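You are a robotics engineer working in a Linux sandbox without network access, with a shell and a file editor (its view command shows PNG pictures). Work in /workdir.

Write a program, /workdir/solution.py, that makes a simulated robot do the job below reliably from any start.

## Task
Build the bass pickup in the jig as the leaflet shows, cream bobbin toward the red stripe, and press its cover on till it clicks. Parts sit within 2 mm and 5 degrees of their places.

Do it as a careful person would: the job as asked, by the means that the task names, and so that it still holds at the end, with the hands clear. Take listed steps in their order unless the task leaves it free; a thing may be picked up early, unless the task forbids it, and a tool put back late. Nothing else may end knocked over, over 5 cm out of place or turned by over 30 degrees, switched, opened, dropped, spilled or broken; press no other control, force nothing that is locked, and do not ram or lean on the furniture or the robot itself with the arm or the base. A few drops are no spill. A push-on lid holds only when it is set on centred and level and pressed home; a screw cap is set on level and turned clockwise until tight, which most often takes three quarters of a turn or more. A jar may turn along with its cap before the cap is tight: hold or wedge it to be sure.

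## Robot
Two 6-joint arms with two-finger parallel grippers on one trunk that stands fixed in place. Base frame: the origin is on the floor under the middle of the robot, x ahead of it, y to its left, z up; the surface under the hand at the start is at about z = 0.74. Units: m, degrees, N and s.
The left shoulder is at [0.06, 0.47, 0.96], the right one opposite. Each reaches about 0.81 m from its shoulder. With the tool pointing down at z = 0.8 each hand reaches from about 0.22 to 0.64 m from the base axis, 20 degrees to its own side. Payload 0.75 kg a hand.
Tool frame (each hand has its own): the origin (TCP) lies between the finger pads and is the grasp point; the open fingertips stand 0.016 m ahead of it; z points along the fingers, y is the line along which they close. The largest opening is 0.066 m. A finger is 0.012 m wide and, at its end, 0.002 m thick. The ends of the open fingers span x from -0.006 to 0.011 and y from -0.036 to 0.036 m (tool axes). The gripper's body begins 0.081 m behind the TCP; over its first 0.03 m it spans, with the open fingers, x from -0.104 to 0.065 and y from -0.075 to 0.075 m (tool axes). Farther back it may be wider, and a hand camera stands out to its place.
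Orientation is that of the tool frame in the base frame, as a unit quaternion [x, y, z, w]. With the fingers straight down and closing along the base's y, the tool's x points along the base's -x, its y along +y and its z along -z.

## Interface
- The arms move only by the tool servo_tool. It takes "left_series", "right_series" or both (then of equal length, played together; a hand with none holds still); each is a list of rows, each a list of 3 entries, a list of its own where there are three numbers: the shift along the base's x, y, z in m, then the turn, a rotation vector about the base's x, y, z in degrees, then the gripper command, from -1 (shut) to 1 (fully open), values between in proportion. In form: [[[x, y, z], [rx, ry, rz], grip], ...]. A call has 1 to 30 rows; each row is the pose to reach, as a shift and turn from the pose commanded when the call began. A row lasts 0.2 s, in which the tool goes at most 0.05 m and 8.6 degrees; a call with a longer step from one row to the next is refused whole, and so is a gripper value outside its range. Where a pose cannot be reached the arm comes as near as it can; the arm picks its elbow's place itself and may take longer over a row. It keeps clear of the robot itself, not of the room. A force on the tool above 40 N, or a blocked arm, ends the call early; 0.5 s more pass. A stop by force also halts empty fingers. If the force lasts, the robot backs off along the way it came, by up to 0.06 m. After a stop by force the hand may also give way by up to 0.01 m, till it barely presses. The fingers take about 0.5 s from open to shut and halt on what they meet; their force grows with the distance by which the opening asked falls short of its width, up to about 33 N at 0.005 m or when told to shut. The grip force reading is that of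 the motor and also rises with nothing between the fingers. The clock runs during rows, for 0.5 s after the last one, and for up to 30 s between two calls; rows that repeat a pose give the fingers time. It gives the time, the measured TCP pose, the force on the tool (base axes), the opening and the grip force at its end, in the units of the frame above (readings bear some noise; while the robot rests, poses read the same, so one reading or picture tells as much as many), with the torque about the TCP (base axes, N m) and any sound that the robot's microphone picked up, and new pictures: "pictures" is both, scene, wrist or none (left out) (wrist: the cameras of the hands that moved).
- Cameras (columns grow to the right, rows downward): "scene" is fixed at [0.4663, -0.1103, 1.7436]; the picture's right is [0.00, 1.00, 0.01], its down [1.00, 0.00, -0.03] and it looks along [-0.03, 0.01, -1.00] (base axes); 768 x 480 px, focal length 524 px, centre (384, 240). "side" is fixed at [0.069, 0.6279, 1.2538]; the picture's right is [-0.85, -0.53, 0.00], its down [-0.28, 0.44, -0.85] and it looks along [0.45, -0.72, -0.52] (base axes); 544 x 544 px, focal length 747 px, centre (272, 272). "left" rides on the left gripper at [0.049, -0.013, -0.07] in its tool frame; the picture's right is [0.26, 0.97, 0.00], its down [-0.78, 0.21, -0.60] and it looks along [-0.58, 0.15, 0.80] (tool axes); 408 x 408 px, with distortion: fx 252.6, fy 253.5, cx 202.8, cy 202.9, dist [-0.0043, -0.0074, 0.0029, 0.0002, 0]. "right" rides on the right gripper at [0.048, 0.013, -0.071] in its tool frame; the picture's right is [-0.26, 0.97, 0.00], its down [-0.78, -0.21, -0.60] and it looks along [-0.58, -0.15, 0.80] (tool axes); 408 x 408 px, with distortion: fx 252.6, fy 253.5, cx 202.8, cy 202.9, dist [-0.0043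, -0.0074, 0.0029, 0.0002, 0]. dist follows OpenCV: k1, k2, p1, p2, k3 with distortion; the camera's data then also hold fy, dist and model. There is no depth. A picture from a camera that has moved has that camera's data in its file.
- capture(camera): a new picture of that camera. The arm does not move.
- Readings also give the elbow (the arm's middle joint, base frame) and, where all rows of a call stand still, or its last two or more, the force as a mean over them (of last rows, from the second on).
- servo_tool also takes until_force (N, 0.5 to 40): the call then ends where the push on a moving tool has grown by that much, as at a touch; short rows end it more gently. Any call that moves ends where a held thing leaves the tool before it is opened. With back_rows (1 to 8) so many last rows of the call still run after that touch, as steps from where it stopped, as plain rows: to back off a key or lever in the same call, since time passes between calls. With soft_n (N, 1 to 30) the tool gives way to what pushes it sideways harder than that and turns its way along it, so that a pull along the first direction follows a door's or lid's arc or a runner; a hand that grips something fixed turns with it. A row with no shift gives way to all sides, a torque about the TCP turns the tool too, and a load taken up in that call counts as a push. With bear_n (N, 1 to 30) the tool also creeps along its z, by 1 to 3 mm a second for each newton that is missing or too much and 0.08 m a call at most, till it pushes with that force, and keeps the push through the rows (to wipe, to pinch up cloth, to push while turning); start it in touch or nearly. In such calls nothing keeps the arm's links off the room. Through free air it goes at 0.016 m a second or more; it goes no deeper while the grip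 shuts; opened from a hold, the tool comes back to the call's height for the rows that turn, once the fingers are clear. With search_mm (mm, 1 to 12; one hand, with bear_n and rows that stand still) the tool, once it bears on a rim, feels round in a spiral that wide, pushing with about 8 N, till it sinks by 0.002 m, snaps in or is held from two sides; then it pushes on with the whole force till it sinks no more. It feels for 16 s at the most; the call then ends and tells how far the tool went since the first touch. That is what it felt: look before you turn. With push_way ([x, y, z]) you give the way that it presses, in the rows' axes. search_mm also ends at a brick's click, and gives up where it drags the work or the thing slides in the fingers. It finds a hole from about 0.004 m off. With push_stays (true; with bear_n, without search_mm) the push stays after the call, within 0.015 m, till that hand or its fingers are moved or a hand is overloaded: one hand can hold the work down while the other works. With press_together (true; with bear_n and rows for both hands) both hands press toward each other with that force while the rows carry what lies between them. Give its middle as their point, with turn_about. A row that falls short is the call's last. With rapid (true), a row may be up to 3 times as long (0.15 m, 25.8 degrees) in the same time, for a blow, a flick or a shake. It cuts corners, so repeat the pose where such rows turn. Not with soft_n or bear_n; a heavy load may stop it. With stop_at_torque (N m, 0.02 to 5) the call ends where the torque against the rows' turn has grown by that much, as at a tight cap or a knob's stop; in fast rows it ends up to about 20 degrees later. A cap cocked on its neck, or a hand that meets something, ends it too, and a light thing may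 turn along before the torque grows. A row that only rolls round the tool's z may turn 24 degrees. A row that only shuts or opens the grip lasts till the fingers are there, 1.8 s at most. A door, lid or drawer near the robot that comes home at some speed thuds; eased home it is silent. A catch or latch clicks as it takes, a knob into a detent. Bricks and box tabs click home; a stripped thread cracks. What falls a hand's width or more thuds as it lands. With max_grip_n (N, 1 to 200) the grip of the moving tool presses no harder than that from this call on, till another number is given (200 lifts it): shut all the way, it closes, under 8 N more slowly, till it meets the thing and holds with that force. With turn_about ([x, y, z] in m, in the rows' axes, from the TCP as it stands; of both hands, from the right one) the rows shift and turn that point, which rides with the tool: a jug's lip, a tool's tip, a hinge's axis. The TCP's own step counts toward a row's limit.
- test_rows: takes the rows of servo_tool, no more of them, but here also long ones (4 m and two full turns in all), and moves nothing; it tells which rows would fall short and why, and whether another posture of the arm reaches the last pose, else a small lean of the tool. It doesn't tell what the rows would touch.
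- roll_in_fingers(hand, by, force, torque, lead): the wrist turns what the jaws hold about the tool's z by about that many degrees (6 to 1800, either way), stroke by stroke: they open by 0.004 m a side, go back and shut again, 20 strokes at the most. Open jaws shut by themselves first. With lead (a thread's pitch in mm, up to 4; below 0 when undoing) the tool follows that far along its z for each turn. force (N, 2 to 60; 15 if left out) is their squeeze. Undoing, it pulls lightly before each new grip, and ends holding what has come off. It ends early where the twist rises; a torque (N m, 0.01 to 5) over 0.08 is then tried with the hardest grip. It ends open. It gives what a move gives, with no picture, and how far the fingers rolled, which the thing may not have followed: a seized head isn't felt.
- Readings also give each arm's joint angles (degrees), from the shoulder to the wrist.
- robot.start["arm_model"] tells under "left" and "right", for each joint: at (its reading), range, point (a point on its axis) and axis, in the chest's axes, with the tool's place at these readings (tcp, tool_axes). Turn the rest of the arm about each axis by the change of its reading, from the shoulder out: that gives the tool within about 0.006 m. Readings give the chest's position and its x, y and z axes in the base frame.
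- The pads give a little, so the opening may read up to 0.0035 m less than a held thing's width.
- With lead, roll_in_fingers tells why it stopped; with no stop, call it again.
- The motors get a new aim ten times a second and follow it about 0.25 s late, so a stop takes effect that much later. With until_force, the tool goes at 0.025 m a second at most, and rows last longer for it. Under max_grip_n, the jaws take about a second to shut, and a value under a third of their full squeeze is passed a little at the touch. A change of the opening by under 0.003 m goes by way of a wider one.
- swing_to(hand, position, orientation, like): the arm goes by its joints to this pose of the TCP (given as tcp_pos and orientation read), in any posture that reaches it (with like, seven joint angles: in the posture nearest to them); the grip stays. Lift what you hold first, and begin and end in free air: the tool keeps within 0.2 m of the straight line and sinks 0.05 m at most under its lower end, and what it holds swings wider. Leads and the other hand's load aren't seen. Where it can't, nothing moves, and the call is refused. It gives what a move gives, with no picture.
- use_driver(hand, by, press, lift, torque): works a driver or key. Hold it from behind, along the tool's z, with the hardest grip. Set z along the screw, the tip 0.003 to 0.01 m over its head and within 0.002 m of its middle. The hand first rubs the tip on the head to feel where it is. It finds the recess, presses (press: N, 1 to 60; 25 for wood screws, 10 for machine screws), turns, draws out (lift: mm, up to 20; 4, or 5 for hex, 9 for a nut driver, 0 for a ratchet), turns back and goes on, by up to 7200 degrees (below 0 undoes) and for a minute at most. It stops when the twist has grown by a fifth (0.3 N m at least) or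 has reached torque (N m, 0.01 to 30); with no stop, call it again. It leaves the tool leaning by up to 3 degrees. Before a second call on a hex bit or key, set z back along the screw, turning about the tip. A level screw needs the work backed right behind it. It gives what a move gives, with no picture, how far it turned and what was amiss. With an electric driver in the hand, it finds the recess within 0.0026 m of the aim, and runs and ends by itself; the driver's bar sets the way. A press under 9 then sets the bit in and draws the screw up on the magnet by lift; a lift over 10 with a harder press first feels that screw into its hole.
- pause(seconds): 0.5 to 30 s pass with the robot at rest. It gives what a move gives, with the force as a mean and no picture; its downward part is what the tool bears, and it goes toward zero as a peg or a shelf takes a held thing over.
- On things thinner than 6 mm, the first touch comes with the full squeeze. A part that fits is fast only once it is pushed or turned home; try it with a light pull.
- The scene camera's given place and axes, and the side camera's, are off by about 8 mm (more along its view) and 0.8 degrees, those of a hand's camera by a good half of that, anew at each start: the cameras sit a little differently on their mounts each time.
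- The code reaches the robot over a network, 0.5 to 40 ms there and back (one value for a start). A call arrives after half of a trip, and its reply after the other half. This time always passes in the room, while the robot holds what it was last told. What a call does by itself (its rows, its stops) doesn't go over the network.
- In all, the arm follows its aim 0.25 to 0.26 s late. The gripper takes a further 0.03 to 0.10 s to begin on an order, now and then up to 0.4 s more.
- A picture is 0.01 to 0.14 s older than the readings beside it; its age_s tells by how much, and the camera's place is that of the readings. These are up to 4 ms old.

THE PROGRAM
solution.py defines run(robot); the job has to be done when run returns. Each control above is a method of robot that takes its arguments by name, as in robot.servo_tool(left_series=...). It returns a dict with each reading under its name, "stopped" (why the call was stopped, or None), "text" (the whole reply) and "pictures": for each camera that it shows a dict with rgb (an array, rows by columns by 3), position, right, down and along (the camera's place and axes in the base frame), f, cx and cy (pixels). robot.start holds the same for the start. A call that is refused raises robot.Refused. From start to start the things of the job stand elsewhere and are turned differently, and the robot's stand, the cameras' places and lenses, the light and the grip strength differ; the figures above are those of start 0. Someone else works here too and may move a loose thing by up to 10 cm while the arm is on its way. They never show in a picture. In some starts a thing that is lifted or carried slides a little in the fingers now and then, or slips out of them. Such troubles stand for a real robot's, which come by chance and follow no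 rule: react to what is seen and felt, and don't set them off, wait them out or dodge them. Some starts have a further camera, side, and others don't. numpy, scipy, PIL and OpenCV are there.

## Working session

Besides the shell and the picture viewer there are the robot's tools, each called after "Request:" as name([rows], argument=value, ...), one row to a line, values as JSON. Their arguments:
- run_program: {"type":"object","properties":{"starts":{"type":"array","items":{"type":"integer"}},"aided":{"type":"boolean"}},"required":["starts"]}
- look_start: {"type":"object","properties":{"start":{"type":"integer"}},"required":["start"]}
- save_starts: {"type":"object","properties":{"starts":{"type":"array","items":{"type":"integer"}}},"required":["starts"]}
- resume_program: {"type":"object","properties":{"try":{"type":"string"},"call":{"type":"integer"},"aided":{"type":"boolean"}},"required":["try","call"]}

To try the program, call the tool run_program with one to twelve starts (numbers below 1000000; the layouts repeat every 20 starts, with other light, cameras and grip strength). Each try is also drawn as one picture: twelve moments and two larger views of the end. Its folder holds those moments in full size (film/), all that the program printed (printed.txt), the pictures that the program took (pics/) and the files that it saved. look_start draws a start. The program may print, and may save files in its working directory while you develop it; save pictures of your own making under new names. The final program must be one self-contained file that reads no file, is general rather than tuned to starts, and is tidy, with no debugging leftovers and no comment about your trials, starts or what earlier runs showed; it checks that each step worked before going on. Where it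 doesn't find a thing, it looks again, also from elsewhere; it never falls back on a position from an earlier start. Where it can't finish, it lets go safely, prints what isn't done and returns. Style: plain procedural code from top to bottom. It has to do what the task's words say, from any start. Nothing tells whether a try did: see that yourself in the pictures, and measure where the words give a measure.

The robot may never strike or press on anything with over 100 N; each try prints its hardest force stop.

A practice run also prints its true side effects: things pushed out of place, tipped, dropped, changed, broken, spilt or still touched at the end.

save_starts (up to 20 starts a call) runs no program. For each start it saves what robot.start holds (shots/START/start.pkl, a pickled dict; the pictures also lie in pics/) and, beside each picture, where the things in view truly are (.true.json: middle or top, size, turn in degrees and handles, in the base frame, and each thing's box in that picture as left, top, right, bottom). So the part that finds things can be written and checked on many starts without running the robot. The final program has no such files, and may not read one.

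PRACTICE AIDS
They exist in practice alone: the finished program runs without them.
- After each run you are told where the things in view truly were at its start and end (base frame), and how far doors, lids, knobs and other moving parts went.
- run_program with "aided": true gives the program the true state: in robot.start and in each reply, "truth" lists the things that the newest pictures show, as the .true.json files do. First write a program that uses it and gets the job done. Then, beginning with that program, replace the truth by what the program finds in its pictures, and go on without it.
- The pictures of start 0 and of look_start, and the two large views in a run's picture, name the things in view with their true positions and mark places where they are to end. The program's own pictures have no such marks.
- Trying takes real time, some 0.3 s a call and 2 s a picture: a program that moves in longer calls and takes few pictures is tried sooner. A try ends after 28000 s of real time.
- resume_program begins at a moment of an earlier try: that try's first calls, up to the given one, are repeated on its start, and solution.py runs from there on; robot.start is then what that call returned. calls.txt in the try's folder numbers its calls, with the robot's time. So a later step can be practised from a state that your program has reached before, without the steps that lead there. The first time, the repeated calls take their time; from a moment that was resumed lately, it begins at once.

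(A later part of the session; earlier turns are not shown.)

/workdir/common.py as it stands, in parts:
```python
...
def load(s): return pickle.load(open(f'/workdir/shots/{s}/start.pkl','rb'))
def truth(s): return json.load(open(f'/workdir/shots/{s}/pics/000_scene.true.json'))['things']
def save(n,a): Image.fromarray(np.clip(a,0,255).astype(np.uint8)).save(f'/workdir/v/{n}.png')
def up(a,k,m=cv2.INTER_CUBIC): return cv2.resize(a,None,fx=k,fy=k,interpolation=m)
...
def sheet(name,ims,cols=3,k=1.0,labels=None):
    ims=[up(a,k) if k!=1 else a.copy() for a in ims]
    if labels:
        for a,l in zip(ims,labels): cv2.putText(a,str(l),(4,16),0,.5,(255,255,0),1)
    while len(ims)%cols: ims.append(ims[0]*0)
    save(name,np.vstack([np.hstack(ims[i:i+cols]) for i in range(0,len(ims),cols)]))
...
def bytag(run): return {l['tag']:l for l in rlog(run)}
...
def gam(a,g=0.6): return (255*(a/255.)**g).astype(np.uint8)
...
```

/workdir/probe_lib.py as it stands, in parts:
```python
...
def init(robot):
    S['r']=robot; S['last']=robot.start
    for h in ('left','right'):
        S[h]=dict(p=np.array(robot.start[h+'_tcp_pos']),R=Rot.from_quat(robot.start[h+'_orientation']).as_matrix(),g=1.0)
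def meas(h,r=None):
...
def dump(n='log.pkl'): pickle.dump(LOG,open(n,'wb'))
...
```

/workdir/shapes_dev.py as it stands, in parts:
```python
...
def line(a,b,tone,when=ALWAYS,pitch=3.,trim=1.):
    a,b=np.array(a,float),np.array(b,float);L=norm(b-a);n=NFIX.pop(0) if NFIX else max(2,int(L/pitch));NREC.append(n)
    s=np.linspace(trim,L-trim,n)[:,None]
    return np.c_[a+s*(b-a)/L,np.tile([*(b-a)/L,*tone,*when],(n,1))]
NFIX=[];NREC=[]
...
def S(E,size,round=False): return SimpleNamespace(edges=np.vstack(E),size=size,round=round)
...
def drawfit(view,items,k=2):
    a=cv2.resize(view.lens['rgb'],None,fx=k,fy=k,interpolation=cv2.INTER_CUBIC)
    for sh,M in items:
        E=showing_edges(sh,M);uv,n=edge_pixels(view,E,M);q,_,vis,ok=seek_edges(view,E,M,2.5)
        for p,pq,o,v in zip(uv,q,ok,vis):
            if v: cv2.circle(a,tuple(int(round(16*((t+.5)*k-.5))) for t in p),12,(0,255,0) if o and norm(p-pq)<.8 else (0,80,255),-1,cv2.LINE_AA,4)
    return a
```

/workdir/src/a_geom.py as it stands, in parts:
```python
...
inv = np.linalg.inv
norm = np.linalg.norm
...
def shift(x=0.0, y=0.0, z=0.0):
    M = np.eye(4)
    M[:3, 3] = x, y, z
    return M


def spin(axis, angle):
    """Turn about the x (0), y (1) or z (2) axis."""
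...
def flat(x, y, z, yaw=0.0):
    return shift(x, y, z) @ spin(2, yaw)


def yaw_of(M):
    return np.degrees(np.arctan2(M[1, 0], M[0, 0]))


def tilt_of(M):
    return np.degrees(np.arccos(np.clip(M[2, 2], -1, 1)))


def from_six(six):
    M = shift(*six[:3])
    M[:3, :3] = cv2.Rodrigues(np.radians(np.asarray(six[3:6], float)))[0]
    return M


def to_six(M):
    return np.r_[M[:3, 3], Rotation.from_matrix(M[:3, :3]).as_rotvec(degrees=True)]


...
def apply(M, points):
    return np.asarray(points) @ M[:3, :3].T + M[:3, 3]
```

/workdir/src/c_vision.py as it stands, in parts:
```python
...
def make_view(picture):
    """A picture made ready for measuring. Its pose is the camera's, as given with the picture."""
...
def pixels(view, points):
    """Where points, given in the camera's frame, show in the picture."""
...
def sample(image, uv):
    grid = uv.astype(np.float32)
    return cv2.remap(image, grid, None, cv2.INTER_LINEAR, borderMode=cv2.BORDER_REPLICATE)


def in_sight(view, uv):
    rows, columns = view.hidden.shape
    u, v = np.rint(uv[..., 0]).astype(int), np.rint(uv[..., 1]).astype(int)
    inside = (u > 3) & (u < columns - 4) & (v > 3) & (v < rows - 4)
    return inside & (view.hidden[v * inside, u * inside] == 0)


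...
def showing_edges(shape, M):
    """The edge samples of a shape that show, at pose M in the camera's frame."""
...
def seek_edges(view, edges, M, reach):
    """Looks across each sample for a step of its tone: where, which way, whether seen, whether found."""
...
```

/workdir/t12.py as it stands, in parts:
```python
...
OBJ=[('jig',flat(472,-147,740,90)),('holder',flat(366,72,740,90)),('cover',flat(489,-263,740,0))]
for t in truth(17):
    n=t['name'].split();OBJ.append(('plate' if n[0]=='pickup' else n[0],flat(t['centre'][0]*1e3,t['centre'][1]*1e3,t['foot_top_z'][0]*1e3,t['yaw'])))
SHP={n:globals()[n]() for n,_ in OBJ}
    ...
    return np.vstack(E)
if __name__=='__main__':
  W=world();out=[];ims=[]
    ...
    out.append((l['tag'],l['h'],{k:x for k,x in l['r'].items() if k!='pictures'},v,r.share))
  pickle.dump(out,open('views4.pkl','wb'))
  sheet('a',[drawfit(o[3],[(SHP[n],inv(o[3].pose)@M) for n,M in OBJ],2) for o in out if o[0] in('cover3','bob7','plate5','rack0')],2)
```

View /workdir/v/a.png

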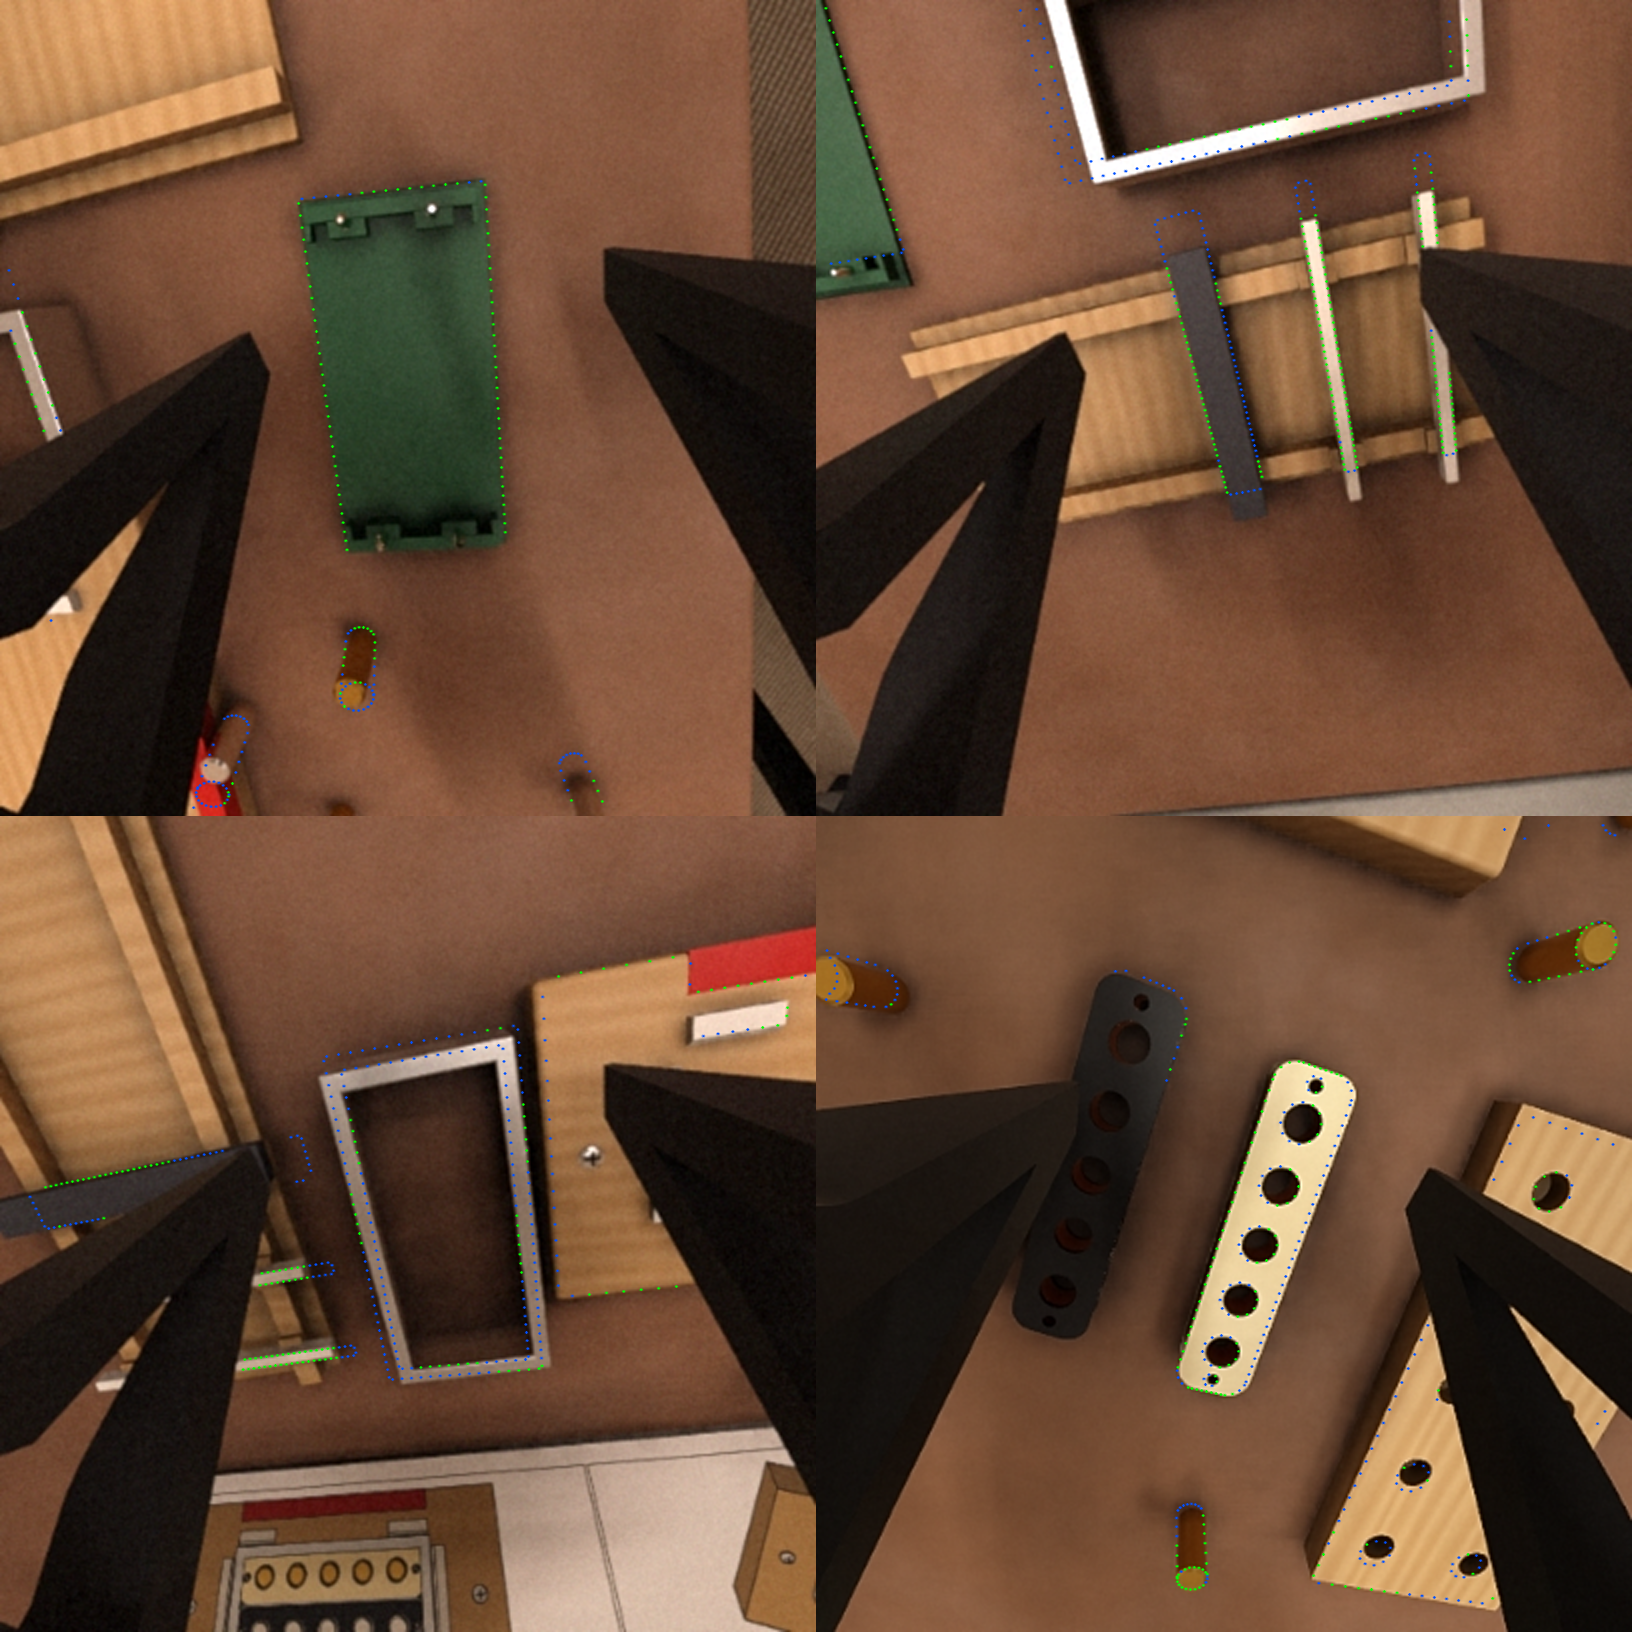

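```bash
cd /workdir && cat > src/b_arm.py <<'E'
# ---------------------------------------------------------------- the arms' geometry

SIDE = {"right": 1, "left": -1}
UPPER_ARM, ELBOW_BEND, FOREARM, HAND = 305.85, 11.227, 300.0, 199.7
JOINT_AXES = (2, 1, 1, 2, 1, 2)
LINKS = (shift(), shift(59.55, 0, 300), shift(z=FOREARM), shift(), shift(), shift(z=HAND))
LINK_MASSES = ((1, (15, 0, 200), 0.8), (2, (0, 0, 180), 0.7), (5, (0, 0, 85), 0.8))
JOINT_LOW = np.array([-170, -100, 17, -170, 12, -171])
JOINT_HIGH = np.array([170, 67, 170, 170, 122, 171])


def shoulder(hand):
    return np.array([60.0, -470.0 * SIDE[hand], 960.0])


def link_frames(hand, joints):
    """The frame after each joint and, last, the tool's. Joints turn the same way in both arms."""
    frames, M = [], shift(*shoulder(hand))
    for axis, angle, link in zip(JOINT_AXES, joints, LINKS):
        frames.append(M @ spin(axis, angle))
        M = frames[-1] @ link
    return frames + [M]


def joints_for(hand, tool):
    """Joint angles for a tool pose; beyond reach the elbow comes out straight."""
    wrist = tool[:3, 3] - HAND * tool[:3, 2] - shoulder(hand)
    span = min(norm(wrist), UPPER_ARM + FOREARM - 1e-6)
    heading = np.degrees(np.arctan2(wrist[1], wrist[0]))
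    bend = np.degrees(np.arccos((span ** 2 - UPPER_ARM ** 2 - FOREARM ** 2) / (2 * UPPER_ARM * FOREARM)))
    lean = np.degrees(np.arccos(wrist[2] / norm(wrist))
                      - np.arccos((span ** 2 + UPPER_ARM ** 2 - FOREARM ** 2) / (2 * UPPER_ARM * span)))
    M = spin(1, -lean - bend) @ spin(2, -heading) @ tool
    rolls = np.degrees([np.arctan2(M[1, 2], M[0, 2]), np.arctan2(M[2, 1], -M[2, 0])])
    return np.array([heading, lean - ELBOW_BEND, bend + ELBOW_BEND, rolls[0], tilt_of(M), rolls[1]])


def gravity_torques(hand, joints):
    frames, torques = link_frames(hand, joints), np.zeros(6)
    for link, middle, mass in LINK_MASSES:
        for joint in range(1, link + 1):
            lever = apply(frames[link], middle) - frames[joint][:3, 3]
            axis = frames[joint][:3, JOINT_AXES[joint]]
            torques[joint] += 0.00981 * mass * (axis[1] * lever[0] - axis[0] * lever[1])
    return torques


E
cat > t13.py <<'E'
from t12 import *
import shapes_dev as sd, scipy.sparse as sp
exec(open('/workdir/src/b_arm.py').read())
np.set_printoptions(suppress=True,linewidth=200,precision=2)
V=[o for o in pickle.load(open('views4.pkl','rb')) if o[0]!='scene']
def readpose(h,r):
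    M=shift(*np.array(r[h+'_tcp_pos'])*1e3);M[:3,:3]=Rotation.from_quat(r[h+'_orientation']).as_matrix();return M
Q=[joints_for(h,readpose(h,r)) for _,h,r,_,_ in V];TAU=[gravity_torques(o[1],q) for o,q in zip(V,Q)]
MNT={h:from_six(np.mean([to_six(inv(readpose(h,o[2]))@o[3].given) for o in V if o[1]==h],0)) for h in SIDE}
def model(h,q,tau,th): return from_six(th[18:24]*[1,1,1,0,0,0])@link_frames(h,q+th[:6]+th[6:12]*tau+th[24:30]*np.tanh(tau/.05))[-1]@MNT[h]@from_six(th[12:18])
PT=np.r_[[3]*6,[.01,.3,.5,2,2,.01],[4]*3,[.5]*3,[1]*6,[.01,.01,.01,.5,.5,.01]]
TH={h:np.zeros(30) for h in SIDE}
def fitth(sig,use):
    for h in SIDE:
        I=[i for i,o in enumerate(V) if o[1]==h and use[i]]
        f=lambda th:np.r_[np.concatenate([to_six(inv(model(h,Q[i],TAU[i],th)@shift(z=150))@V[i][3].pose@shift(z=150))/sig for i in I]),th/PT*.5]
        TH[h]=least_squares(f,TH[h],loss='cauchy').x
if __name__=='__main__':
  print({h:to_six(MNT[h]).round(3).tolist() for h in MNT})
  fitth(np.array([2,2,2,1,1,1]),[True]*99)
  for i,o in enumerate(V): o[3].pose=model(o[1],Q[i],TAU[i],TH[o[1]])
  PAR={n:{k:float(p.default) for k,p in inspect.signature(globals()[n]).parameters.items()} for n in SHP}
  KEY=[(n,k) for n in PAR for k in PAR[n]];D0=np.array([PAR[n][k] for n,k in KEY]);D=D0.copy()
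  O0=np.array([[*M[:3,3],yaw_of(M)] for n,M in OBJ]);O=O0.copy()
  SO=np.array([[20,20,.01,5]]*3+[[.3,.3,.5 if n in('ferrite','spacer') else .01,.4] for n,_ in OBJ[3:]])
  del sd.NREC[:];[globals()[n]() for n in PAR];NN=list(sd.NREC)
  def shapes(D):
    sd.NFIX[:]=NN;return {n:globals()[n](**{k:D[KEY.index((n,k))] for k in PAR[n]}) for n in PAR}
  for it,(L,sg) in enumerate([(12,.3),(10,.3),(8,.5),(6,.5),(4,1),(3,1),(2.5,2),(2.5,2),(2.5,2)]):
    SH_=shapes(D);off=dict(zip(SH_,np.cumsum([0]+[len(s.edges) for s in SH_.values()])));ob=[]
    for i,o in enumerate(V):
        for j,(n,_) in enumerate(OBJ):
            M=inv(o[3].pose)@flat(*O[j])
            if M[2,3]<50 or norm(M[:3,3])>300 or abs(M[:2,3]).max()>1.1*M[2,3]:continue
            s=SH_[n];E=showing_edges(S([np.c_[s.edges,np.arange(len(s.edges))+off[n]]],s.size,s.round),M);q,nr,_,ok=seek_edges(o[3],E,M,L)
            e=inv(M)[:3,3];ob.append(np.c_[np.tile([i,j,np.degrees(np.arctan2(e[1],e[0]))*s.round],(len(E),1)),E[:,11],q,nr][ok])
    ob=np.vstack(ob);vi,oj,k=ob[:,0].astype(int),ob[:,1].astype(int),ob[:,3].astype(int);N=len(ob)
    def res(D,O,Cs):
        P=np.vstack([s.edges[:,:3] for s in shapes(D).values()])[k];a=np.radians(O[oj,3]+ob[:,2]);c,s=np.cos(a),np.sin(a)
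        W=np.c_[c*P[:,0]-s*P[:,1],s*P[:,0]+c*P[:,1],P[:,2]]+O[oj,:3];Ci=inv(Cs)[vi]
        return ((pixels(V[0][3],np.einsum('nij,nj->ni',Ci[:,:3,:3],W)+Ci[:,:3,3])-ob[:,4:6])*ob[:,6:8]).sum(1)
    sig=np.array([1,1,1,.3,.3,.3])*sg
    def kres(Cs,th): return np.concatenate([to_six(inv(model(o[1],Q[i],TAU[i],th[:30] if o[1]=='right' else th[30:]))@Cs[i])/sig for i,o in enumerate(V)])
    for sub in range(4):
        Cs=np.array([o[3].pose for o in V]);r=res(D,O,Cs);th=np.r_[TH['right'],TH['left']];kr=kres(Cs,th);ar=np.arange(N);e=1e-3;nv=len(V)*6
        JD=sp.csr_matrix(np.array([(res(D+e*u,O,Cs)-r)/e for u in np.eye(len(D))]).T)
        JO=sum(sp.csr_matrix(((res(D,O+e*u,Cs)-r)/e,(ar,oj*4+a)),(N,O.size)) for a,u in enumerate(np.eye(4)))
        JC=sum(sp.csr_matrix(((res(D,O,Cs@from_six(e*u))-r)/e,(ar,vi*6+a)),(N,nv)) for a,u in enumerate(np.eye(6)))
        KC=sum(sp.csr_matrix(((kres(Cs@from_six(e*u),th)-kr)/e,(np.arange(nv),np.arange(nv)//6*6+a)),(nv,nv)) for a,u in enumerate(np.eye(6)))
        KT=sp.csr_matrix(np.array([(kres(Cs,th+e*u)-kr)/e for u in np.eye(60)]).T)
        J=sp.bmat([[JD,JO,JC,None],[None,None,KC,KT]]).tocsr();w=np.r_[1/(1+(r/(L/(2+sub)))**2)**2/.5**2,np.ones(nv)]
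        pw=1/np.r_[np.full(len(D),3),SO.ravel(),np.full(nv,1e3),PT,PT]**2;px=np.r_[D-D0,(O-O0).ravel(),np.zeros(nv),th]
        d=-np.linalg.solve((J.T@sp.diags(w)@J).toarray()+np.diag(pw),J.T@(w*np.r_[r,kr])+pw*px)
        a,b,c,t=np.split(d,np.cumsum([len(D),O.size,nv]));D+=a;O+=b.reshape(-1,4);TH['right']+=t[:30];TH['left']+=t[30:]
        for o,x in zip(V,c.reshape(-1,6)):o[3].pose=o[3].pose@from_six(x)
    print(it,N,np.median(abs(r)).round(3),(abs(r)<.8).mean().round(3),(kr.reshape(-1,6)*sig).std(0))
  for n in PAR: print(n,{k:round(D[KEY.index((n,k))].item(),2) for k in PAR[n]})
  print(O[:3],(O-O0)[3:].T,TH,sep='\n')
  pickle.dump((V,O,{n:{k:D[KEY.index((n,k))] for k in PAR[n]} for n in PAR},TH),open('b4.pkl','wb'))
E
time python t13.py
```

```text
{'right': [47.964, 12.746, -70.783, -25.624, -33.391, 100.834], 'left': [47.894, -12.586, -71.63, -31.093, -23.973, 72.441]}
0 22632 0.283 0.789 [0.46 0.37 0.33 0.1  0.14 0.12]
1 23449 0.21 0.879 [0.22 0.28 0.28 0.06 0.08 0.07]
2 23417 0.195 0.901 [0.27 0.35 0.34 0.08 0.1  0.07]
3 23351 0.186 0.911 [0.25 0.33 0.33 0.08 0.09 0.07]
4 23188 0.176 0.923 [0.38 0.46 0.4  0.11 0.12 0.09]
5 22985 0.167 0.932 [0.38 0.45 0.39 0.1  0.12 0.09]
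6 22900 0.162 0.936 [0.6  0.6  0.48 0.14 0.16 0.11]
7 22897 0.161 0.936 [0.6  0.61 0.48 0.15 0.17 0.11]
8 22898 0.161 0.936 [0.6  0.61 0.48 0.14 0.16 0.11]
jig {'L': 169.44, 'W': 89.37, 'H': 16.79, 'eo': 58.2, 'ei': 52.51, 'el': 40.41, 'sx': 40.0, 'so': 31.72, 'si': 26.23, 'sl': 20.37, 'h': 4.58, 'rl': 99.72, 'rw': 8.46}
holder {'L': 166.43, 'W': 72.29, 'H': 12.33, 'px': 32.05, 'py': 36.03, 'd': 10.37}
cover {'L': 102.27, 'W': 49.26, 'H': 19.9, 'l': 91.63, 'w': 39.02}
plate {'L': 101.6, 'W': 48.83, 't': 0.93, 'cl': 96.41, 'cw': 44.0, 'ch': 7.4}
ferrite {'L': 88.29, 'W': 11.74, 'H': 4.93}
spacer {'L': 88.52, 'W': 4.16, 'H': 5.22}
cream {'L': 96.05, 'W': 21.86, 'H': 12.33, 'r': 6.49, 'p': 17.02, 'd': 9.37, 'px': 43.55, 'pd': 2.96}
gold {'d': 8.99, 'H': 21.66}
black {'L': 95.49, 'W': 21.56, 'H': 12.15, 'r': 6.26, 'p': 17.05, 'd': 9.41, 'px': 43.53, 'pd': 3.19}
silver {'d': 9.45, 'H': 21.67}
[[ 477.17 -139.84  740.     90.08]
 [ 366.92   70.27  740.     90.02]
 [ 494.36 -253.82  740.      1.23]]
[[ 0.24  0.37  0.21  0.23 -0.39 -0.29  0.49 -0.52 -0.02 -0.42  0.21 -0.   -0.09  0.18 -0.05  0.12]
 [ 0.01 -0.02 -0.21  0.2  -0.43  0.19  0.09 -0.12  0.36 -0.01 -0.08  0.14 -0.46 -0.11  0.23  0.16]
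 [ 0.   -0.25 -0.02  0.   -0.    0.    0.    0.   -0.   -0.   -0.    0.    0.    0.   -0.   -0.  ]
 [-0.36 -0.44 -0.41 -0.42 -0.18  0.01  0.   -0.   -0.    0.    0.45  0.    0.    0.   -0.    0.  ]]
{'right': array([ 0.88, -0.2 ,  0.26, -1.89, -2.14, -2.56,  0.  , -0.02,  0.18,  0.26, -0.21,  0.  , -3.15,  0.38,  2.6 , -0.83, -0.28, -0.24, -2.01,  0.22, -0.36,  0.  ,  0.  ,  0.  ,  0.  , -0.  ,  0.  ,
       -0.  ,  0.03,  0.  ]), 'left': array([-0.94, -0.43,  0.67,  1.14, -2.9 , -2.93,  0.  ,  0.  ,  0.11, -0.02, -0.07,  0.  , -5.8 , -1.51,  2.87,  0.27, -0.11, -0.09, -0.92,  0.21, -0.23,  0.  ,  0.  ,  0.  ,  0.  , -0.  ,  0.  ,
        0.01,  0.04,  0.  ])}
real	1m10.145s
user	1m9.353s
sys	0m0.604s
```

```bash
cd /workdir && cat > t14.py <<'E'
from t12 import *
V,O,PAR,TH=pickle.load(open('b4.pkl','rb'))
def ortho(M,w,h,k=16,maxang=35,maxd=190,views=None):
    X,Y=np.meshgrid(np.arange(-w/2,w/2,1/k),np.arange(h/2,-h/2,-1/k));P=np.stack([X,Y,0*X],-1);acc=0;ws=1e-9;n=0
    for o in V:
        v=o[3];A=inv(v.pose)@M;e=inv(A)[:3,3]
        if norm(e)>maxd or e[2]/norm(e)<np.cos(np.radians(maxang)) or A[2,3]<30: continue
        uv=pixels(v,apply(A,P))
        if in_sight(v,uv).mean()<.9: continue
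        im=cv2.remap(v.lens['rgb'].astype(np.float32),uv.astype(np.float32),None,cv2.INTER_CUBIC);wt=norm(e)**-4*1e8;acc=acc+im*wt;ws+=wt;n+=1
    a=acc/ws+0*P;a=np.ascontiguousarray(gam(np.clip(a/np.percentile(a+1,99.5)*255,0,255),.6))
    for x in range(-int(w/2),int(w/2)+1): a[:10 if x%5==0 else 4,min(int((x+w/2)*k),a.shape[1]-1)]=(255,255,0) if x else (255,0,0)
    for y in range(-int(h/2),int(h/2)+1): a[min(int((h/2-y)*k),a.shape[0]-1),:10 if y%5==0 else 4]=(255,255,0) if y else (255,0,0)
    cv2.putText(a,str(n),(14,26),0,.5,(255,255,0));return a
N=[n for n,_ in OBJ];P=lambda n,i=0:flat(*O[N.index(n)+i])
if __name__=='__main__':
  r1=np.hstack([ortho(P('plate')@spin(2,a)@shift(45,0,z),20,52,maxang=25) for a in(0,180) for z in(7.5,9)])
  r2=np.hstack([ortho(P('cream')@shift(38,0,12.3),26,26),ortho(P('gold',1)@shift(0,0,22),14,26),ortho(P('gold',1)@spin(2,-90)@shift(0,0,12)@spin(0,90),20,26,maxang=65),ortho(P('silver',4)@spin(2,-90)@shift(0,0,12)@spin(0,90),20,26,maxang=65,maxd=250)])
  save('a',np.vstack([r1,r2]));print([t['size']+t['foot_top_z'] for t in truth(17)])
E
time python t14.py
```

```text
[[0.102, 0.049, 0.016, 0.74, 0.755], [0.088, 0.012, 0.006, 0.754, 0.76], [0.088, 0.004, 0.006, 0.754, 0.76], [0.088, 0.004, 0.006, 0.754, 0.76], [0.096, 0.021, 0.013, 0.74, 0.753], [0.01, 0.009, 0.024, 0.74, 0.763], [0.01, 0.009, 0.024, 0.74, 0.763], [0.01, 0.009, 0.024, 0.74, 0.763], [0.01, 0.009, 0.024, 0.74, 0.763], [0.01, 0.009, 0.024, 0.74, 0.763], [0.096, 0.021, 0.013, 0.74, 0.753], [0.01, 0.009, 0.024, 0.74, 0.763], [0.01, 0.009, 0.024, 0.74, 0.763], [0.01, 0.009, 0.024, 0.74, 0.763], [0.01, 0.009, 0.024, 0.74, 0.763], [0.01, 0.009, 0.024, 0.74, 0.763]]
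real	0m2.257s
user	0m2.160s
sys	0m0.266s
```

View /workdir/v/a.png

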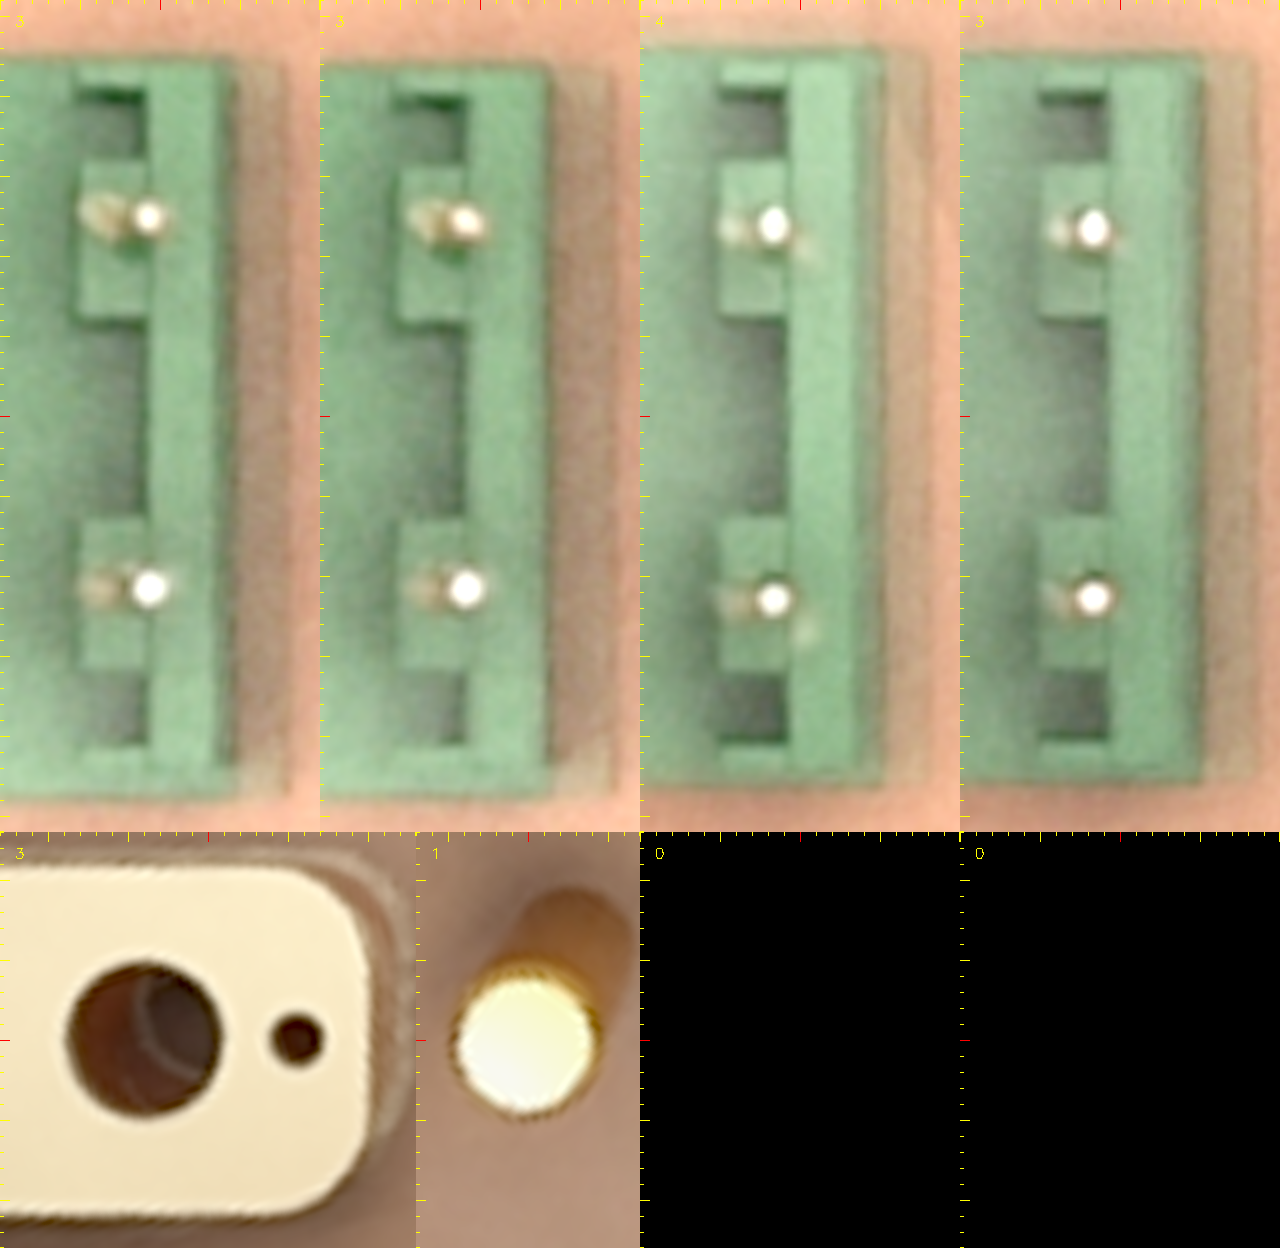

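```bash
cd /workdir && cat > t15.py <<'E'
from t13 import *
V4,O,PAR,TH=pickle.load(open('b4.pkl','rb'))
B=bytag(4)
DK=(-.4,-.6,0)
def fingers(w,xa=6,xb=-6,zt=16,y0=0,t=2,xc=-18,y1=1,xd=18,y2=20):
    E=[]
    for s in(1,-1):
        P=[(xd,s*(w/2+y2),-20),(xa,s*(w/2+t),zt),(xa,s*(w/2+y0),zt),(xb,s*(w/2+y0),zt),(xc,s*(w/2+y1),-30)][::s]
        E+=[line(a,b,DK,pitch=1.5,trim=.7) for a,b in zip(P,P[1:])]
    return S(E,0)
FP={k:float(p.default) for k,p in list(inspect.signature(fingers).parameters.items())[1:]};K=list(FP)
VV=[(B[t]['h'],33*(B[t]['g']+1),make_view(pic(B[t]))) for t in('g1','g0.5','g0','plate5','plate12','pole1','pole0','hold2')]
X={h:MNT[h]@from_six(TH[h][12:18]) for h in SIDE}
del sd.NREC[:];fingers(66);NN=list(sd.NREC)
def F(w,x): sd.NFIX[:]=NN;return fingers(w,*x[:9])
x=np.r_[list(FP.values()),np.zeros(12)];x0=x.copy()
cam=lambda h,x:inv(X[h]@from_six(x[9:15] if h=='right' else x[15:]))
for L in(25,20,12,8,4,2.5,2.5):
    ob=[seek_edges(v,F(w,x).edges,cam(h,x),L) for h,w,v in VV]
    f=lambda x:np.r_[np.concatenate([((pixels(v,apply(cam(h,x),F(w,x).edges[:,:3]))-q)*n).sum(1)[ok] for (h,w,v),(q,n,_,ok) in zip(VV,ob)]),(x-x0)/np.r_[[100]*9,[1,1,1,.3,.3,.3]*2]*.5]
    r=least_squares(f,x,loss='soft_l1',f_scale=L/5);x=r.x;print(len(r.fun),np.median(abs(r.fun)).round(3),x)
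sheet('a',[drawfit(v,[(F(w,x),cam(h,x))],2) for h,w,v in(VV[2],VV[5])],2)
print(np.mean([to_six(inv(readpose('right',load(s)))@make_view(load(s)['pictures']['right']).given) for s in range(20)],0),np.std([to_six(inv(readpose('right',load(s)))@make_view(load(s)['pictures']['right']).given) for s in range(20)],0))
print(np.mean([to_six(inv(readpose('left',load(s)))@make_view(load(s)['pictures']['left']).given) for s in range(20)],0))
print(np.std([to_six(inv(readpose(o[1],o[2]))@o[3].given) for o in V if o[1]=='right'],0),pic(B['g1'])['right'],pic(B['g1'])['position'])
E
time python t15.py
```

```text
1085 0.249 [ 10.53   0.25  17.73   0.41   2.46 -17.69   4.51  17.53  14.45  -0.76  -0.05   0.42   1.47   0.08  -0.62  -0.94  -1.17   1.14   0.77   0.96   0.21]
1104 0.163 [  8.64  -1.32  16.47   0.14   2.22 -18.13   4.71  16.1   16.55  -0.81   0.38  -0.13   0.31   0.31  -0.53  -0.27  -0.61   0.69  -0.2    0.33   0.13]
1101 0.137 [  8.56  -1.38  16.17   0.12   1.96 -18.23   4.75  15.85  17.18  -0.65   0.33  -0.26   0.13   0.24  -0.51  -0.13  -0.31   0.48  -0.12   0.24   0.2 ]
1098 0.114 [  8.56  -1.39  16.03   0.09   1.79 -18.22   4.75  15.75  17.39  -0.64   0.28  -0.28   0.05   0.24  -0.5    0.09  -0.15   0.44  -0.04   0.13   0.23]
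1092 0.097 [  8.47  -1.42  15.99   0.07   1.89 -18.22   4.74  15.72  17.43  -0.6    0.23  -0.25  -0.     0.22  -0.5    0.33  -0.05   0.42   0.    -0.     0.25]
1089 0.091 [  8.47  -1.39  15.94   0.05   1.98 -18.19   4.73  15.71  17.48  -0.59   0.22  -0.25  -0.01   0.21  -0.5    0.37  -0.03   0.42   0.02  -0.02   0.26]
1090 0.091 [  8.46  -1.4   15.92   0.05   2.   -18.21   4.73  15.7   17.49  -0.59   0.22  -0.26  -0.02   0.21  -0.5    0.37  -0.02   0.42   0.02  -0.03   0.26]
[ 48.08  12.81 -70.68 -25.64 -33.39 100.79] [0.61 0.27 0.55 0.09 0.08 0.06]
[ 47.97 -12.7  -71.6  -31.13 -23.95  72.44]
[0.27 0.36 0.15 0.11 0.14 0.06] [ 0.25  0.97 -0.08] [ 0.33 -0.23  0.93]
real	0m5.682s
user	0m7.531s
sys	0m0.549s
```

View /workdir/v/a.png

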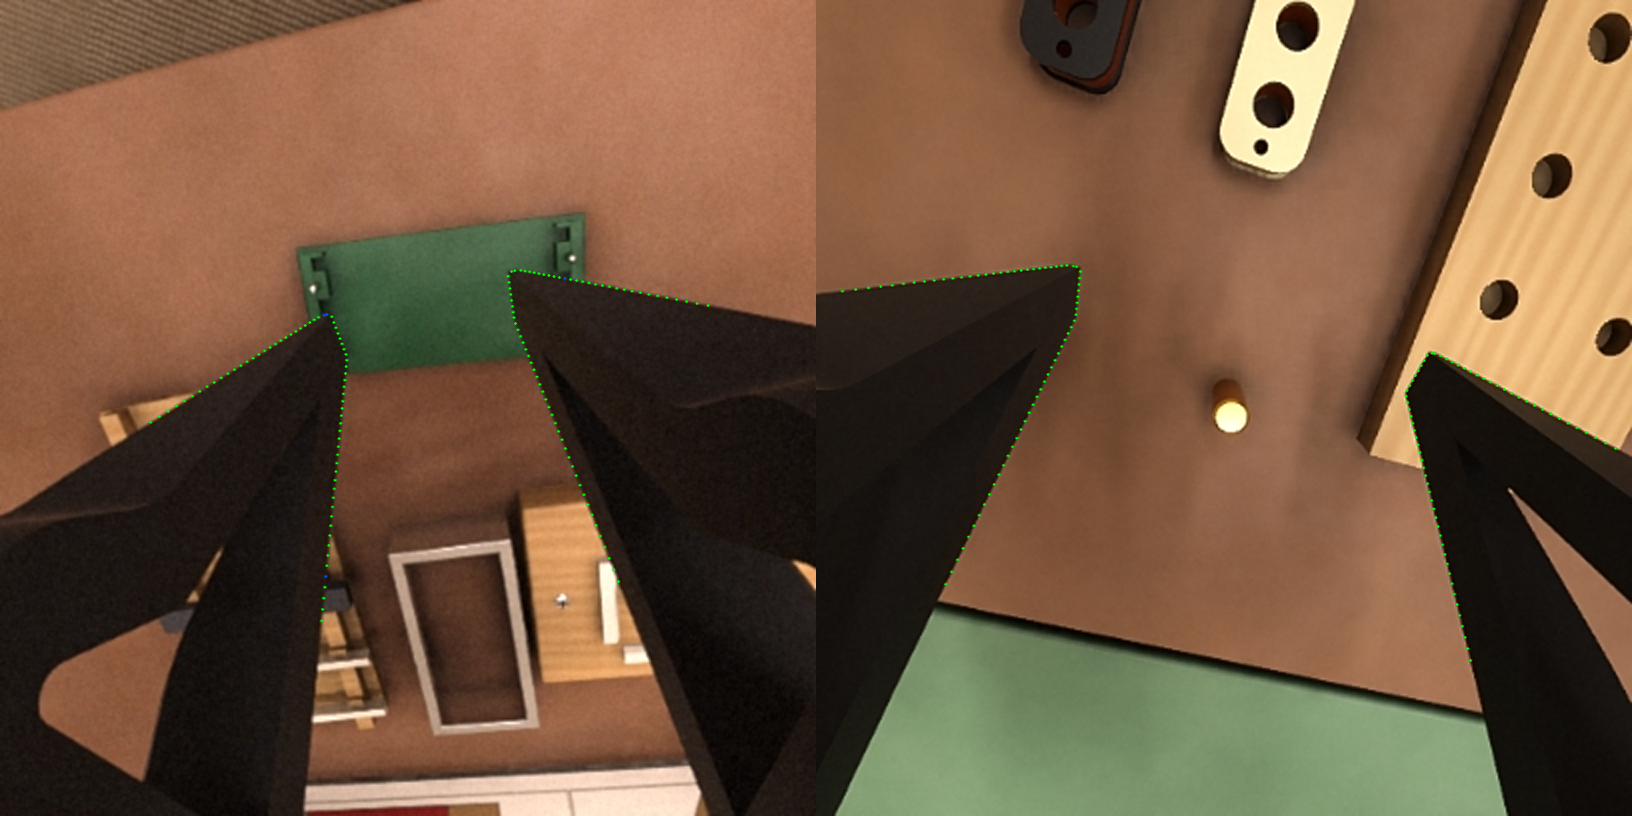

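```bash
cd /workdir && cat > t16.py <<'E'
from common import *
from shapes_dev import *
np.set_printoptions(suppress=True,linewidth=200,precision=2)
ST={};crops=[]
for s in range(20):
    v=make_view(load(s)['pictures']['scene']);Ci=inv(v.pose);T=truth(s)
    P=np.array([t['centre'] for t in T])*1e3;b=np.array([t['box'] for t in T]);c=(b[:,:2]+b[:,2:])/2-.5;u=pixels(v,apply(Ci,P))
    A=cv2.estimateAffinePartial2D(u,c,ransacReprojThreshold=1.5)[0]
    px=lambda P:pixels(v,apply(Ci,P))@A[:,:2].T+A[:,2]
    X,Y=np.meshgrid(np.arange(300,600,5),np.arange(-300,250,5));tab=np.median(sample(v.image,px(np.stack([X,Y,X*0+740],-1))).reshape(-1,3),0)
    ft=lambda c:(lambda l:np.r_[l.mean(),l[1]-l[0],l[2]-l[1]])(np.log((c+10)/(tab+10)))
    row=[]
    for t in T:
        n=t['name'].split()[0];M=flat(t['centre'][0]*1e3,t['centre'][1]*1e3,t['foot_top_z'][1]*1e3-(12 if n=='pickup' else 0),t['yaw'])
        Q=np.array([(x,y,0) for x in(-25,-8,8,25) for y in ((-6,6) if n in('cream','black','pickup') else (0,))]) if 'pole' not in t['name'] else np.zeros((1,3))
        ST.setdefault(n,[]).append(ft(np.median(sample(v.image,px(apply(M,Q))[None])[0],0)))
        if 'pole' in t['name']: row.append(up(cv2.getRectSubPix(v.lens['rgb'],(19,19),tuple(px(np.array(t['centre'])*1e3))),4))
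    crops.append(np.hstack(row));ST.setdefault('tab',[]).append(tab)
for n in ST: print(n,*np.percentile(ST[n],[10,25,50,75,95],axis=0))
sheet('a',crops,2)
E
time python t16.py
```

```text
Traceback (most recent call last):
  File "/workdir/t16.py", line 7, in <module>
    P=np.array([t['centre'] for t in T])*1e3;b=np.array([t['box'] for t in T]);c=(b[:,:2]+b[:,2:])/2-.5;u=pixels(v,apply(Ci,P))
                                                         ~^^^^^^^
KeyError: 'box'

real	0m0.725s
user	0m0.806s
sys	0m0.063s
```

View /workdir/v/a.png

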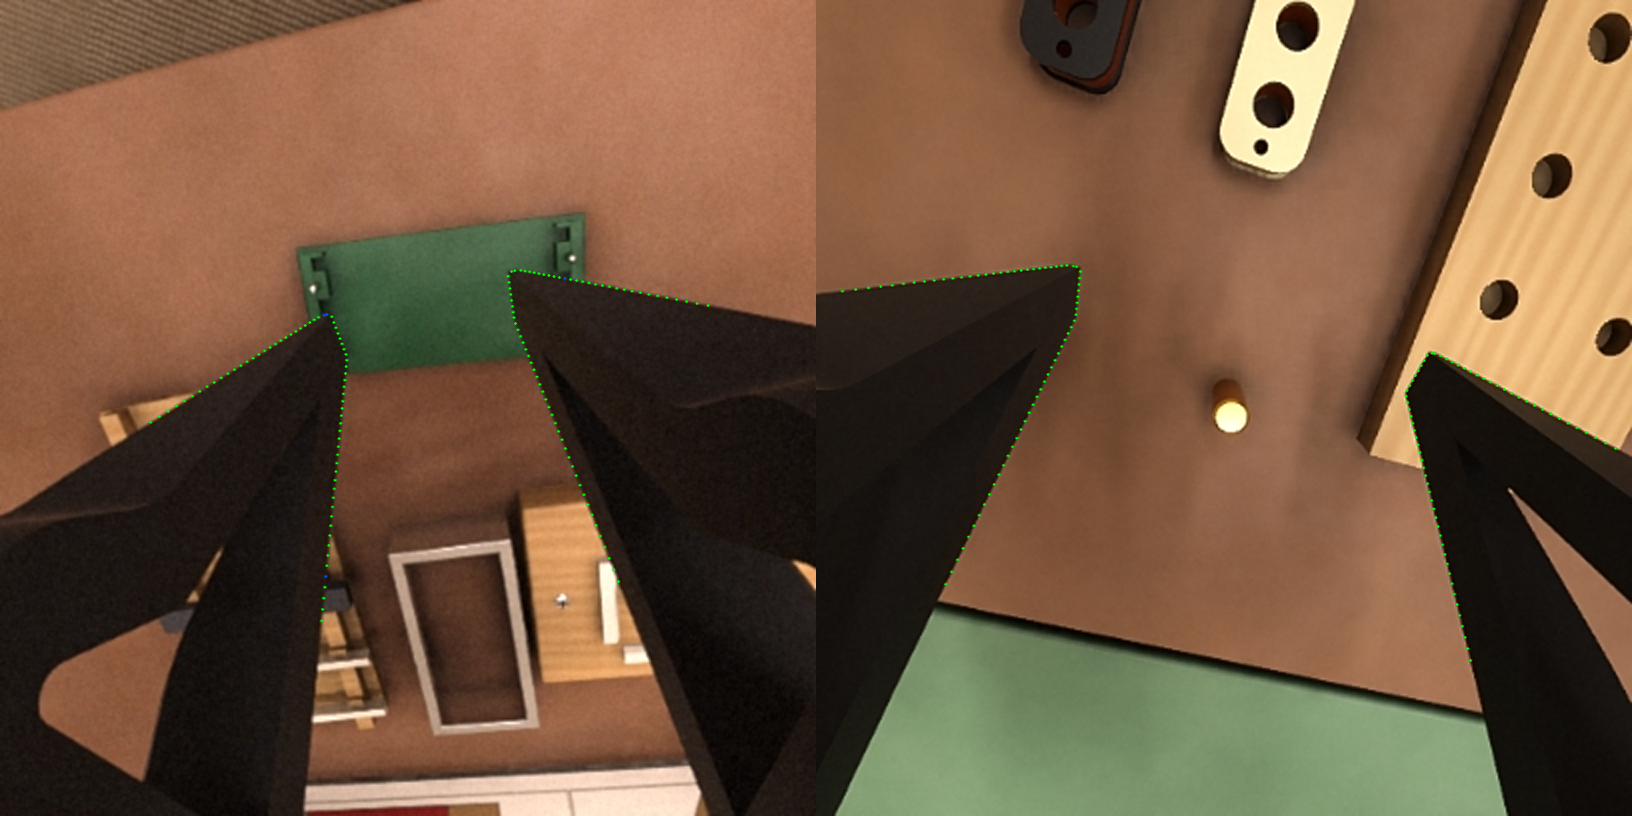

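```bash
cd /workdir && rm v/a.png && sed -i "s/T=truth(s)/T=[t for t in truth(s) if 'box' in t]/; s/crops.append(np.hstack(row))/crops.append(np.hstack(row+[row[0]*0]*(10-len(row))))/" t16.py && python t16.py
```

```text
Traceback (most recent call last):
  File "/workdir/t16.py", line 18, in <module>
    crops.append(np.hstack(row+[row[0]*0]*(10-len(row))));ST.setdefault('tab',[]).append(tab)
                                ~~~^^^
IndexError: list index out of range
```

View /workdir/v/a.png

```text
The path /workdir/v/a.png does not exist. Please provide a valid path.
```

Request:
save_starts(starts=[20,21,22,23,24,25,26,27,28,29,30,31,32,33,34,35,36,37,38,39])

```text
shots/20: start.pkl, pics/000_scene.true.json, pics/000_right.true.json, pics/000_left.true.json, pics/000_side.true.json
shots/21: start.pkl, pics/000_scene.true.json, pics/000_right.true.json, pics/000_left.true.json, pics/000_side.true.json
shots/22: start.pkl, pics/000_scene.true.json, pics/000_right.true.json, pics/000_left.true.json, pics/000_side.true.json
shots/23: start.pkl, pics/000_scene.true.json, pics/000_right.true.json, pics/000_left.true.json, pics/000_side.true.json
shots/24: start.pkl, pics/000_scene.true.json, pics/000_right.true.json, pics/000_left.true.json, pics/000_side.true.json
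shots/25: start.pkl, pics/000_scene.true.json, pics/000_right.true.json, pics/000_left.true.json, pics/000_side.true.json
shots/26: start.pkl, pics/000_scene.true.json, pics/000_right.true.json, pics/000_left.true.json, pics/000_side.true.json
shots/27: start.pkl, pics/000_scene.true.json, pics/000_right.true.json, pics/000_left.true.json, pics/000_side.true.json
shots/28: start.pkl, pics/000_scene.true.json, pics/000_right.true.json, pics/000_left.true.json, pics/000_side.true.json
shots/29: start.pkl, pics/000_scene.true.json, pics/000_right.true.json, pics/000_left.true.json, pics/000_side.true.json
shots/30: start.pkl, pics/000_scene.true.json, pics/000_right.true.json, pics/000_left.true.json, pics/000_side.true.json
shots/31: start.pkl, pics/000_scene.true.json, pics/000_right.true.json, pics/000_left.true.json, pics/000_side.true.json
shots/32: start.pkl, pics/000_scene.true.json, pics/000_right.true.json, pics/000_left.true.json, pics/000_side.true.json
shots/33: start.pkl, pics/000_scene.true.json, pics/000_right.true.json, pics/000_left.true.json, pics/000_side.true.json
shots/34: start.pkl, pics/000_scene.true.json, pics/000_right.true.json, pics/000_left.true.json, pics/000_side.true.json
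shots/35: start.pkl, pics/000_scene.true.json, pics/000_right.true.json, pics/000_left.true.json, pics/000_side.true.json
shots/36: start.pkl, pics/000_scene.true.json, pics/000_right.true.json, pics/000_left.true.json, pics/000_side.true.json
shots/37: start.pkl, pics/000_scene.true.json, pics/000_right.true.json, pics/000_left.true.json, pics/000_side.true.json
shots/38: start.pkl, pics/000_scene.true.json, pics/000_right.true.json, pics/000_left.true.json, pics/000_side.true.json
shots/39: start.pkl, pics/000_scene.true.json, pics/000_right.true.json, pics/000_left.true.json, pics/000_side.true.json
```

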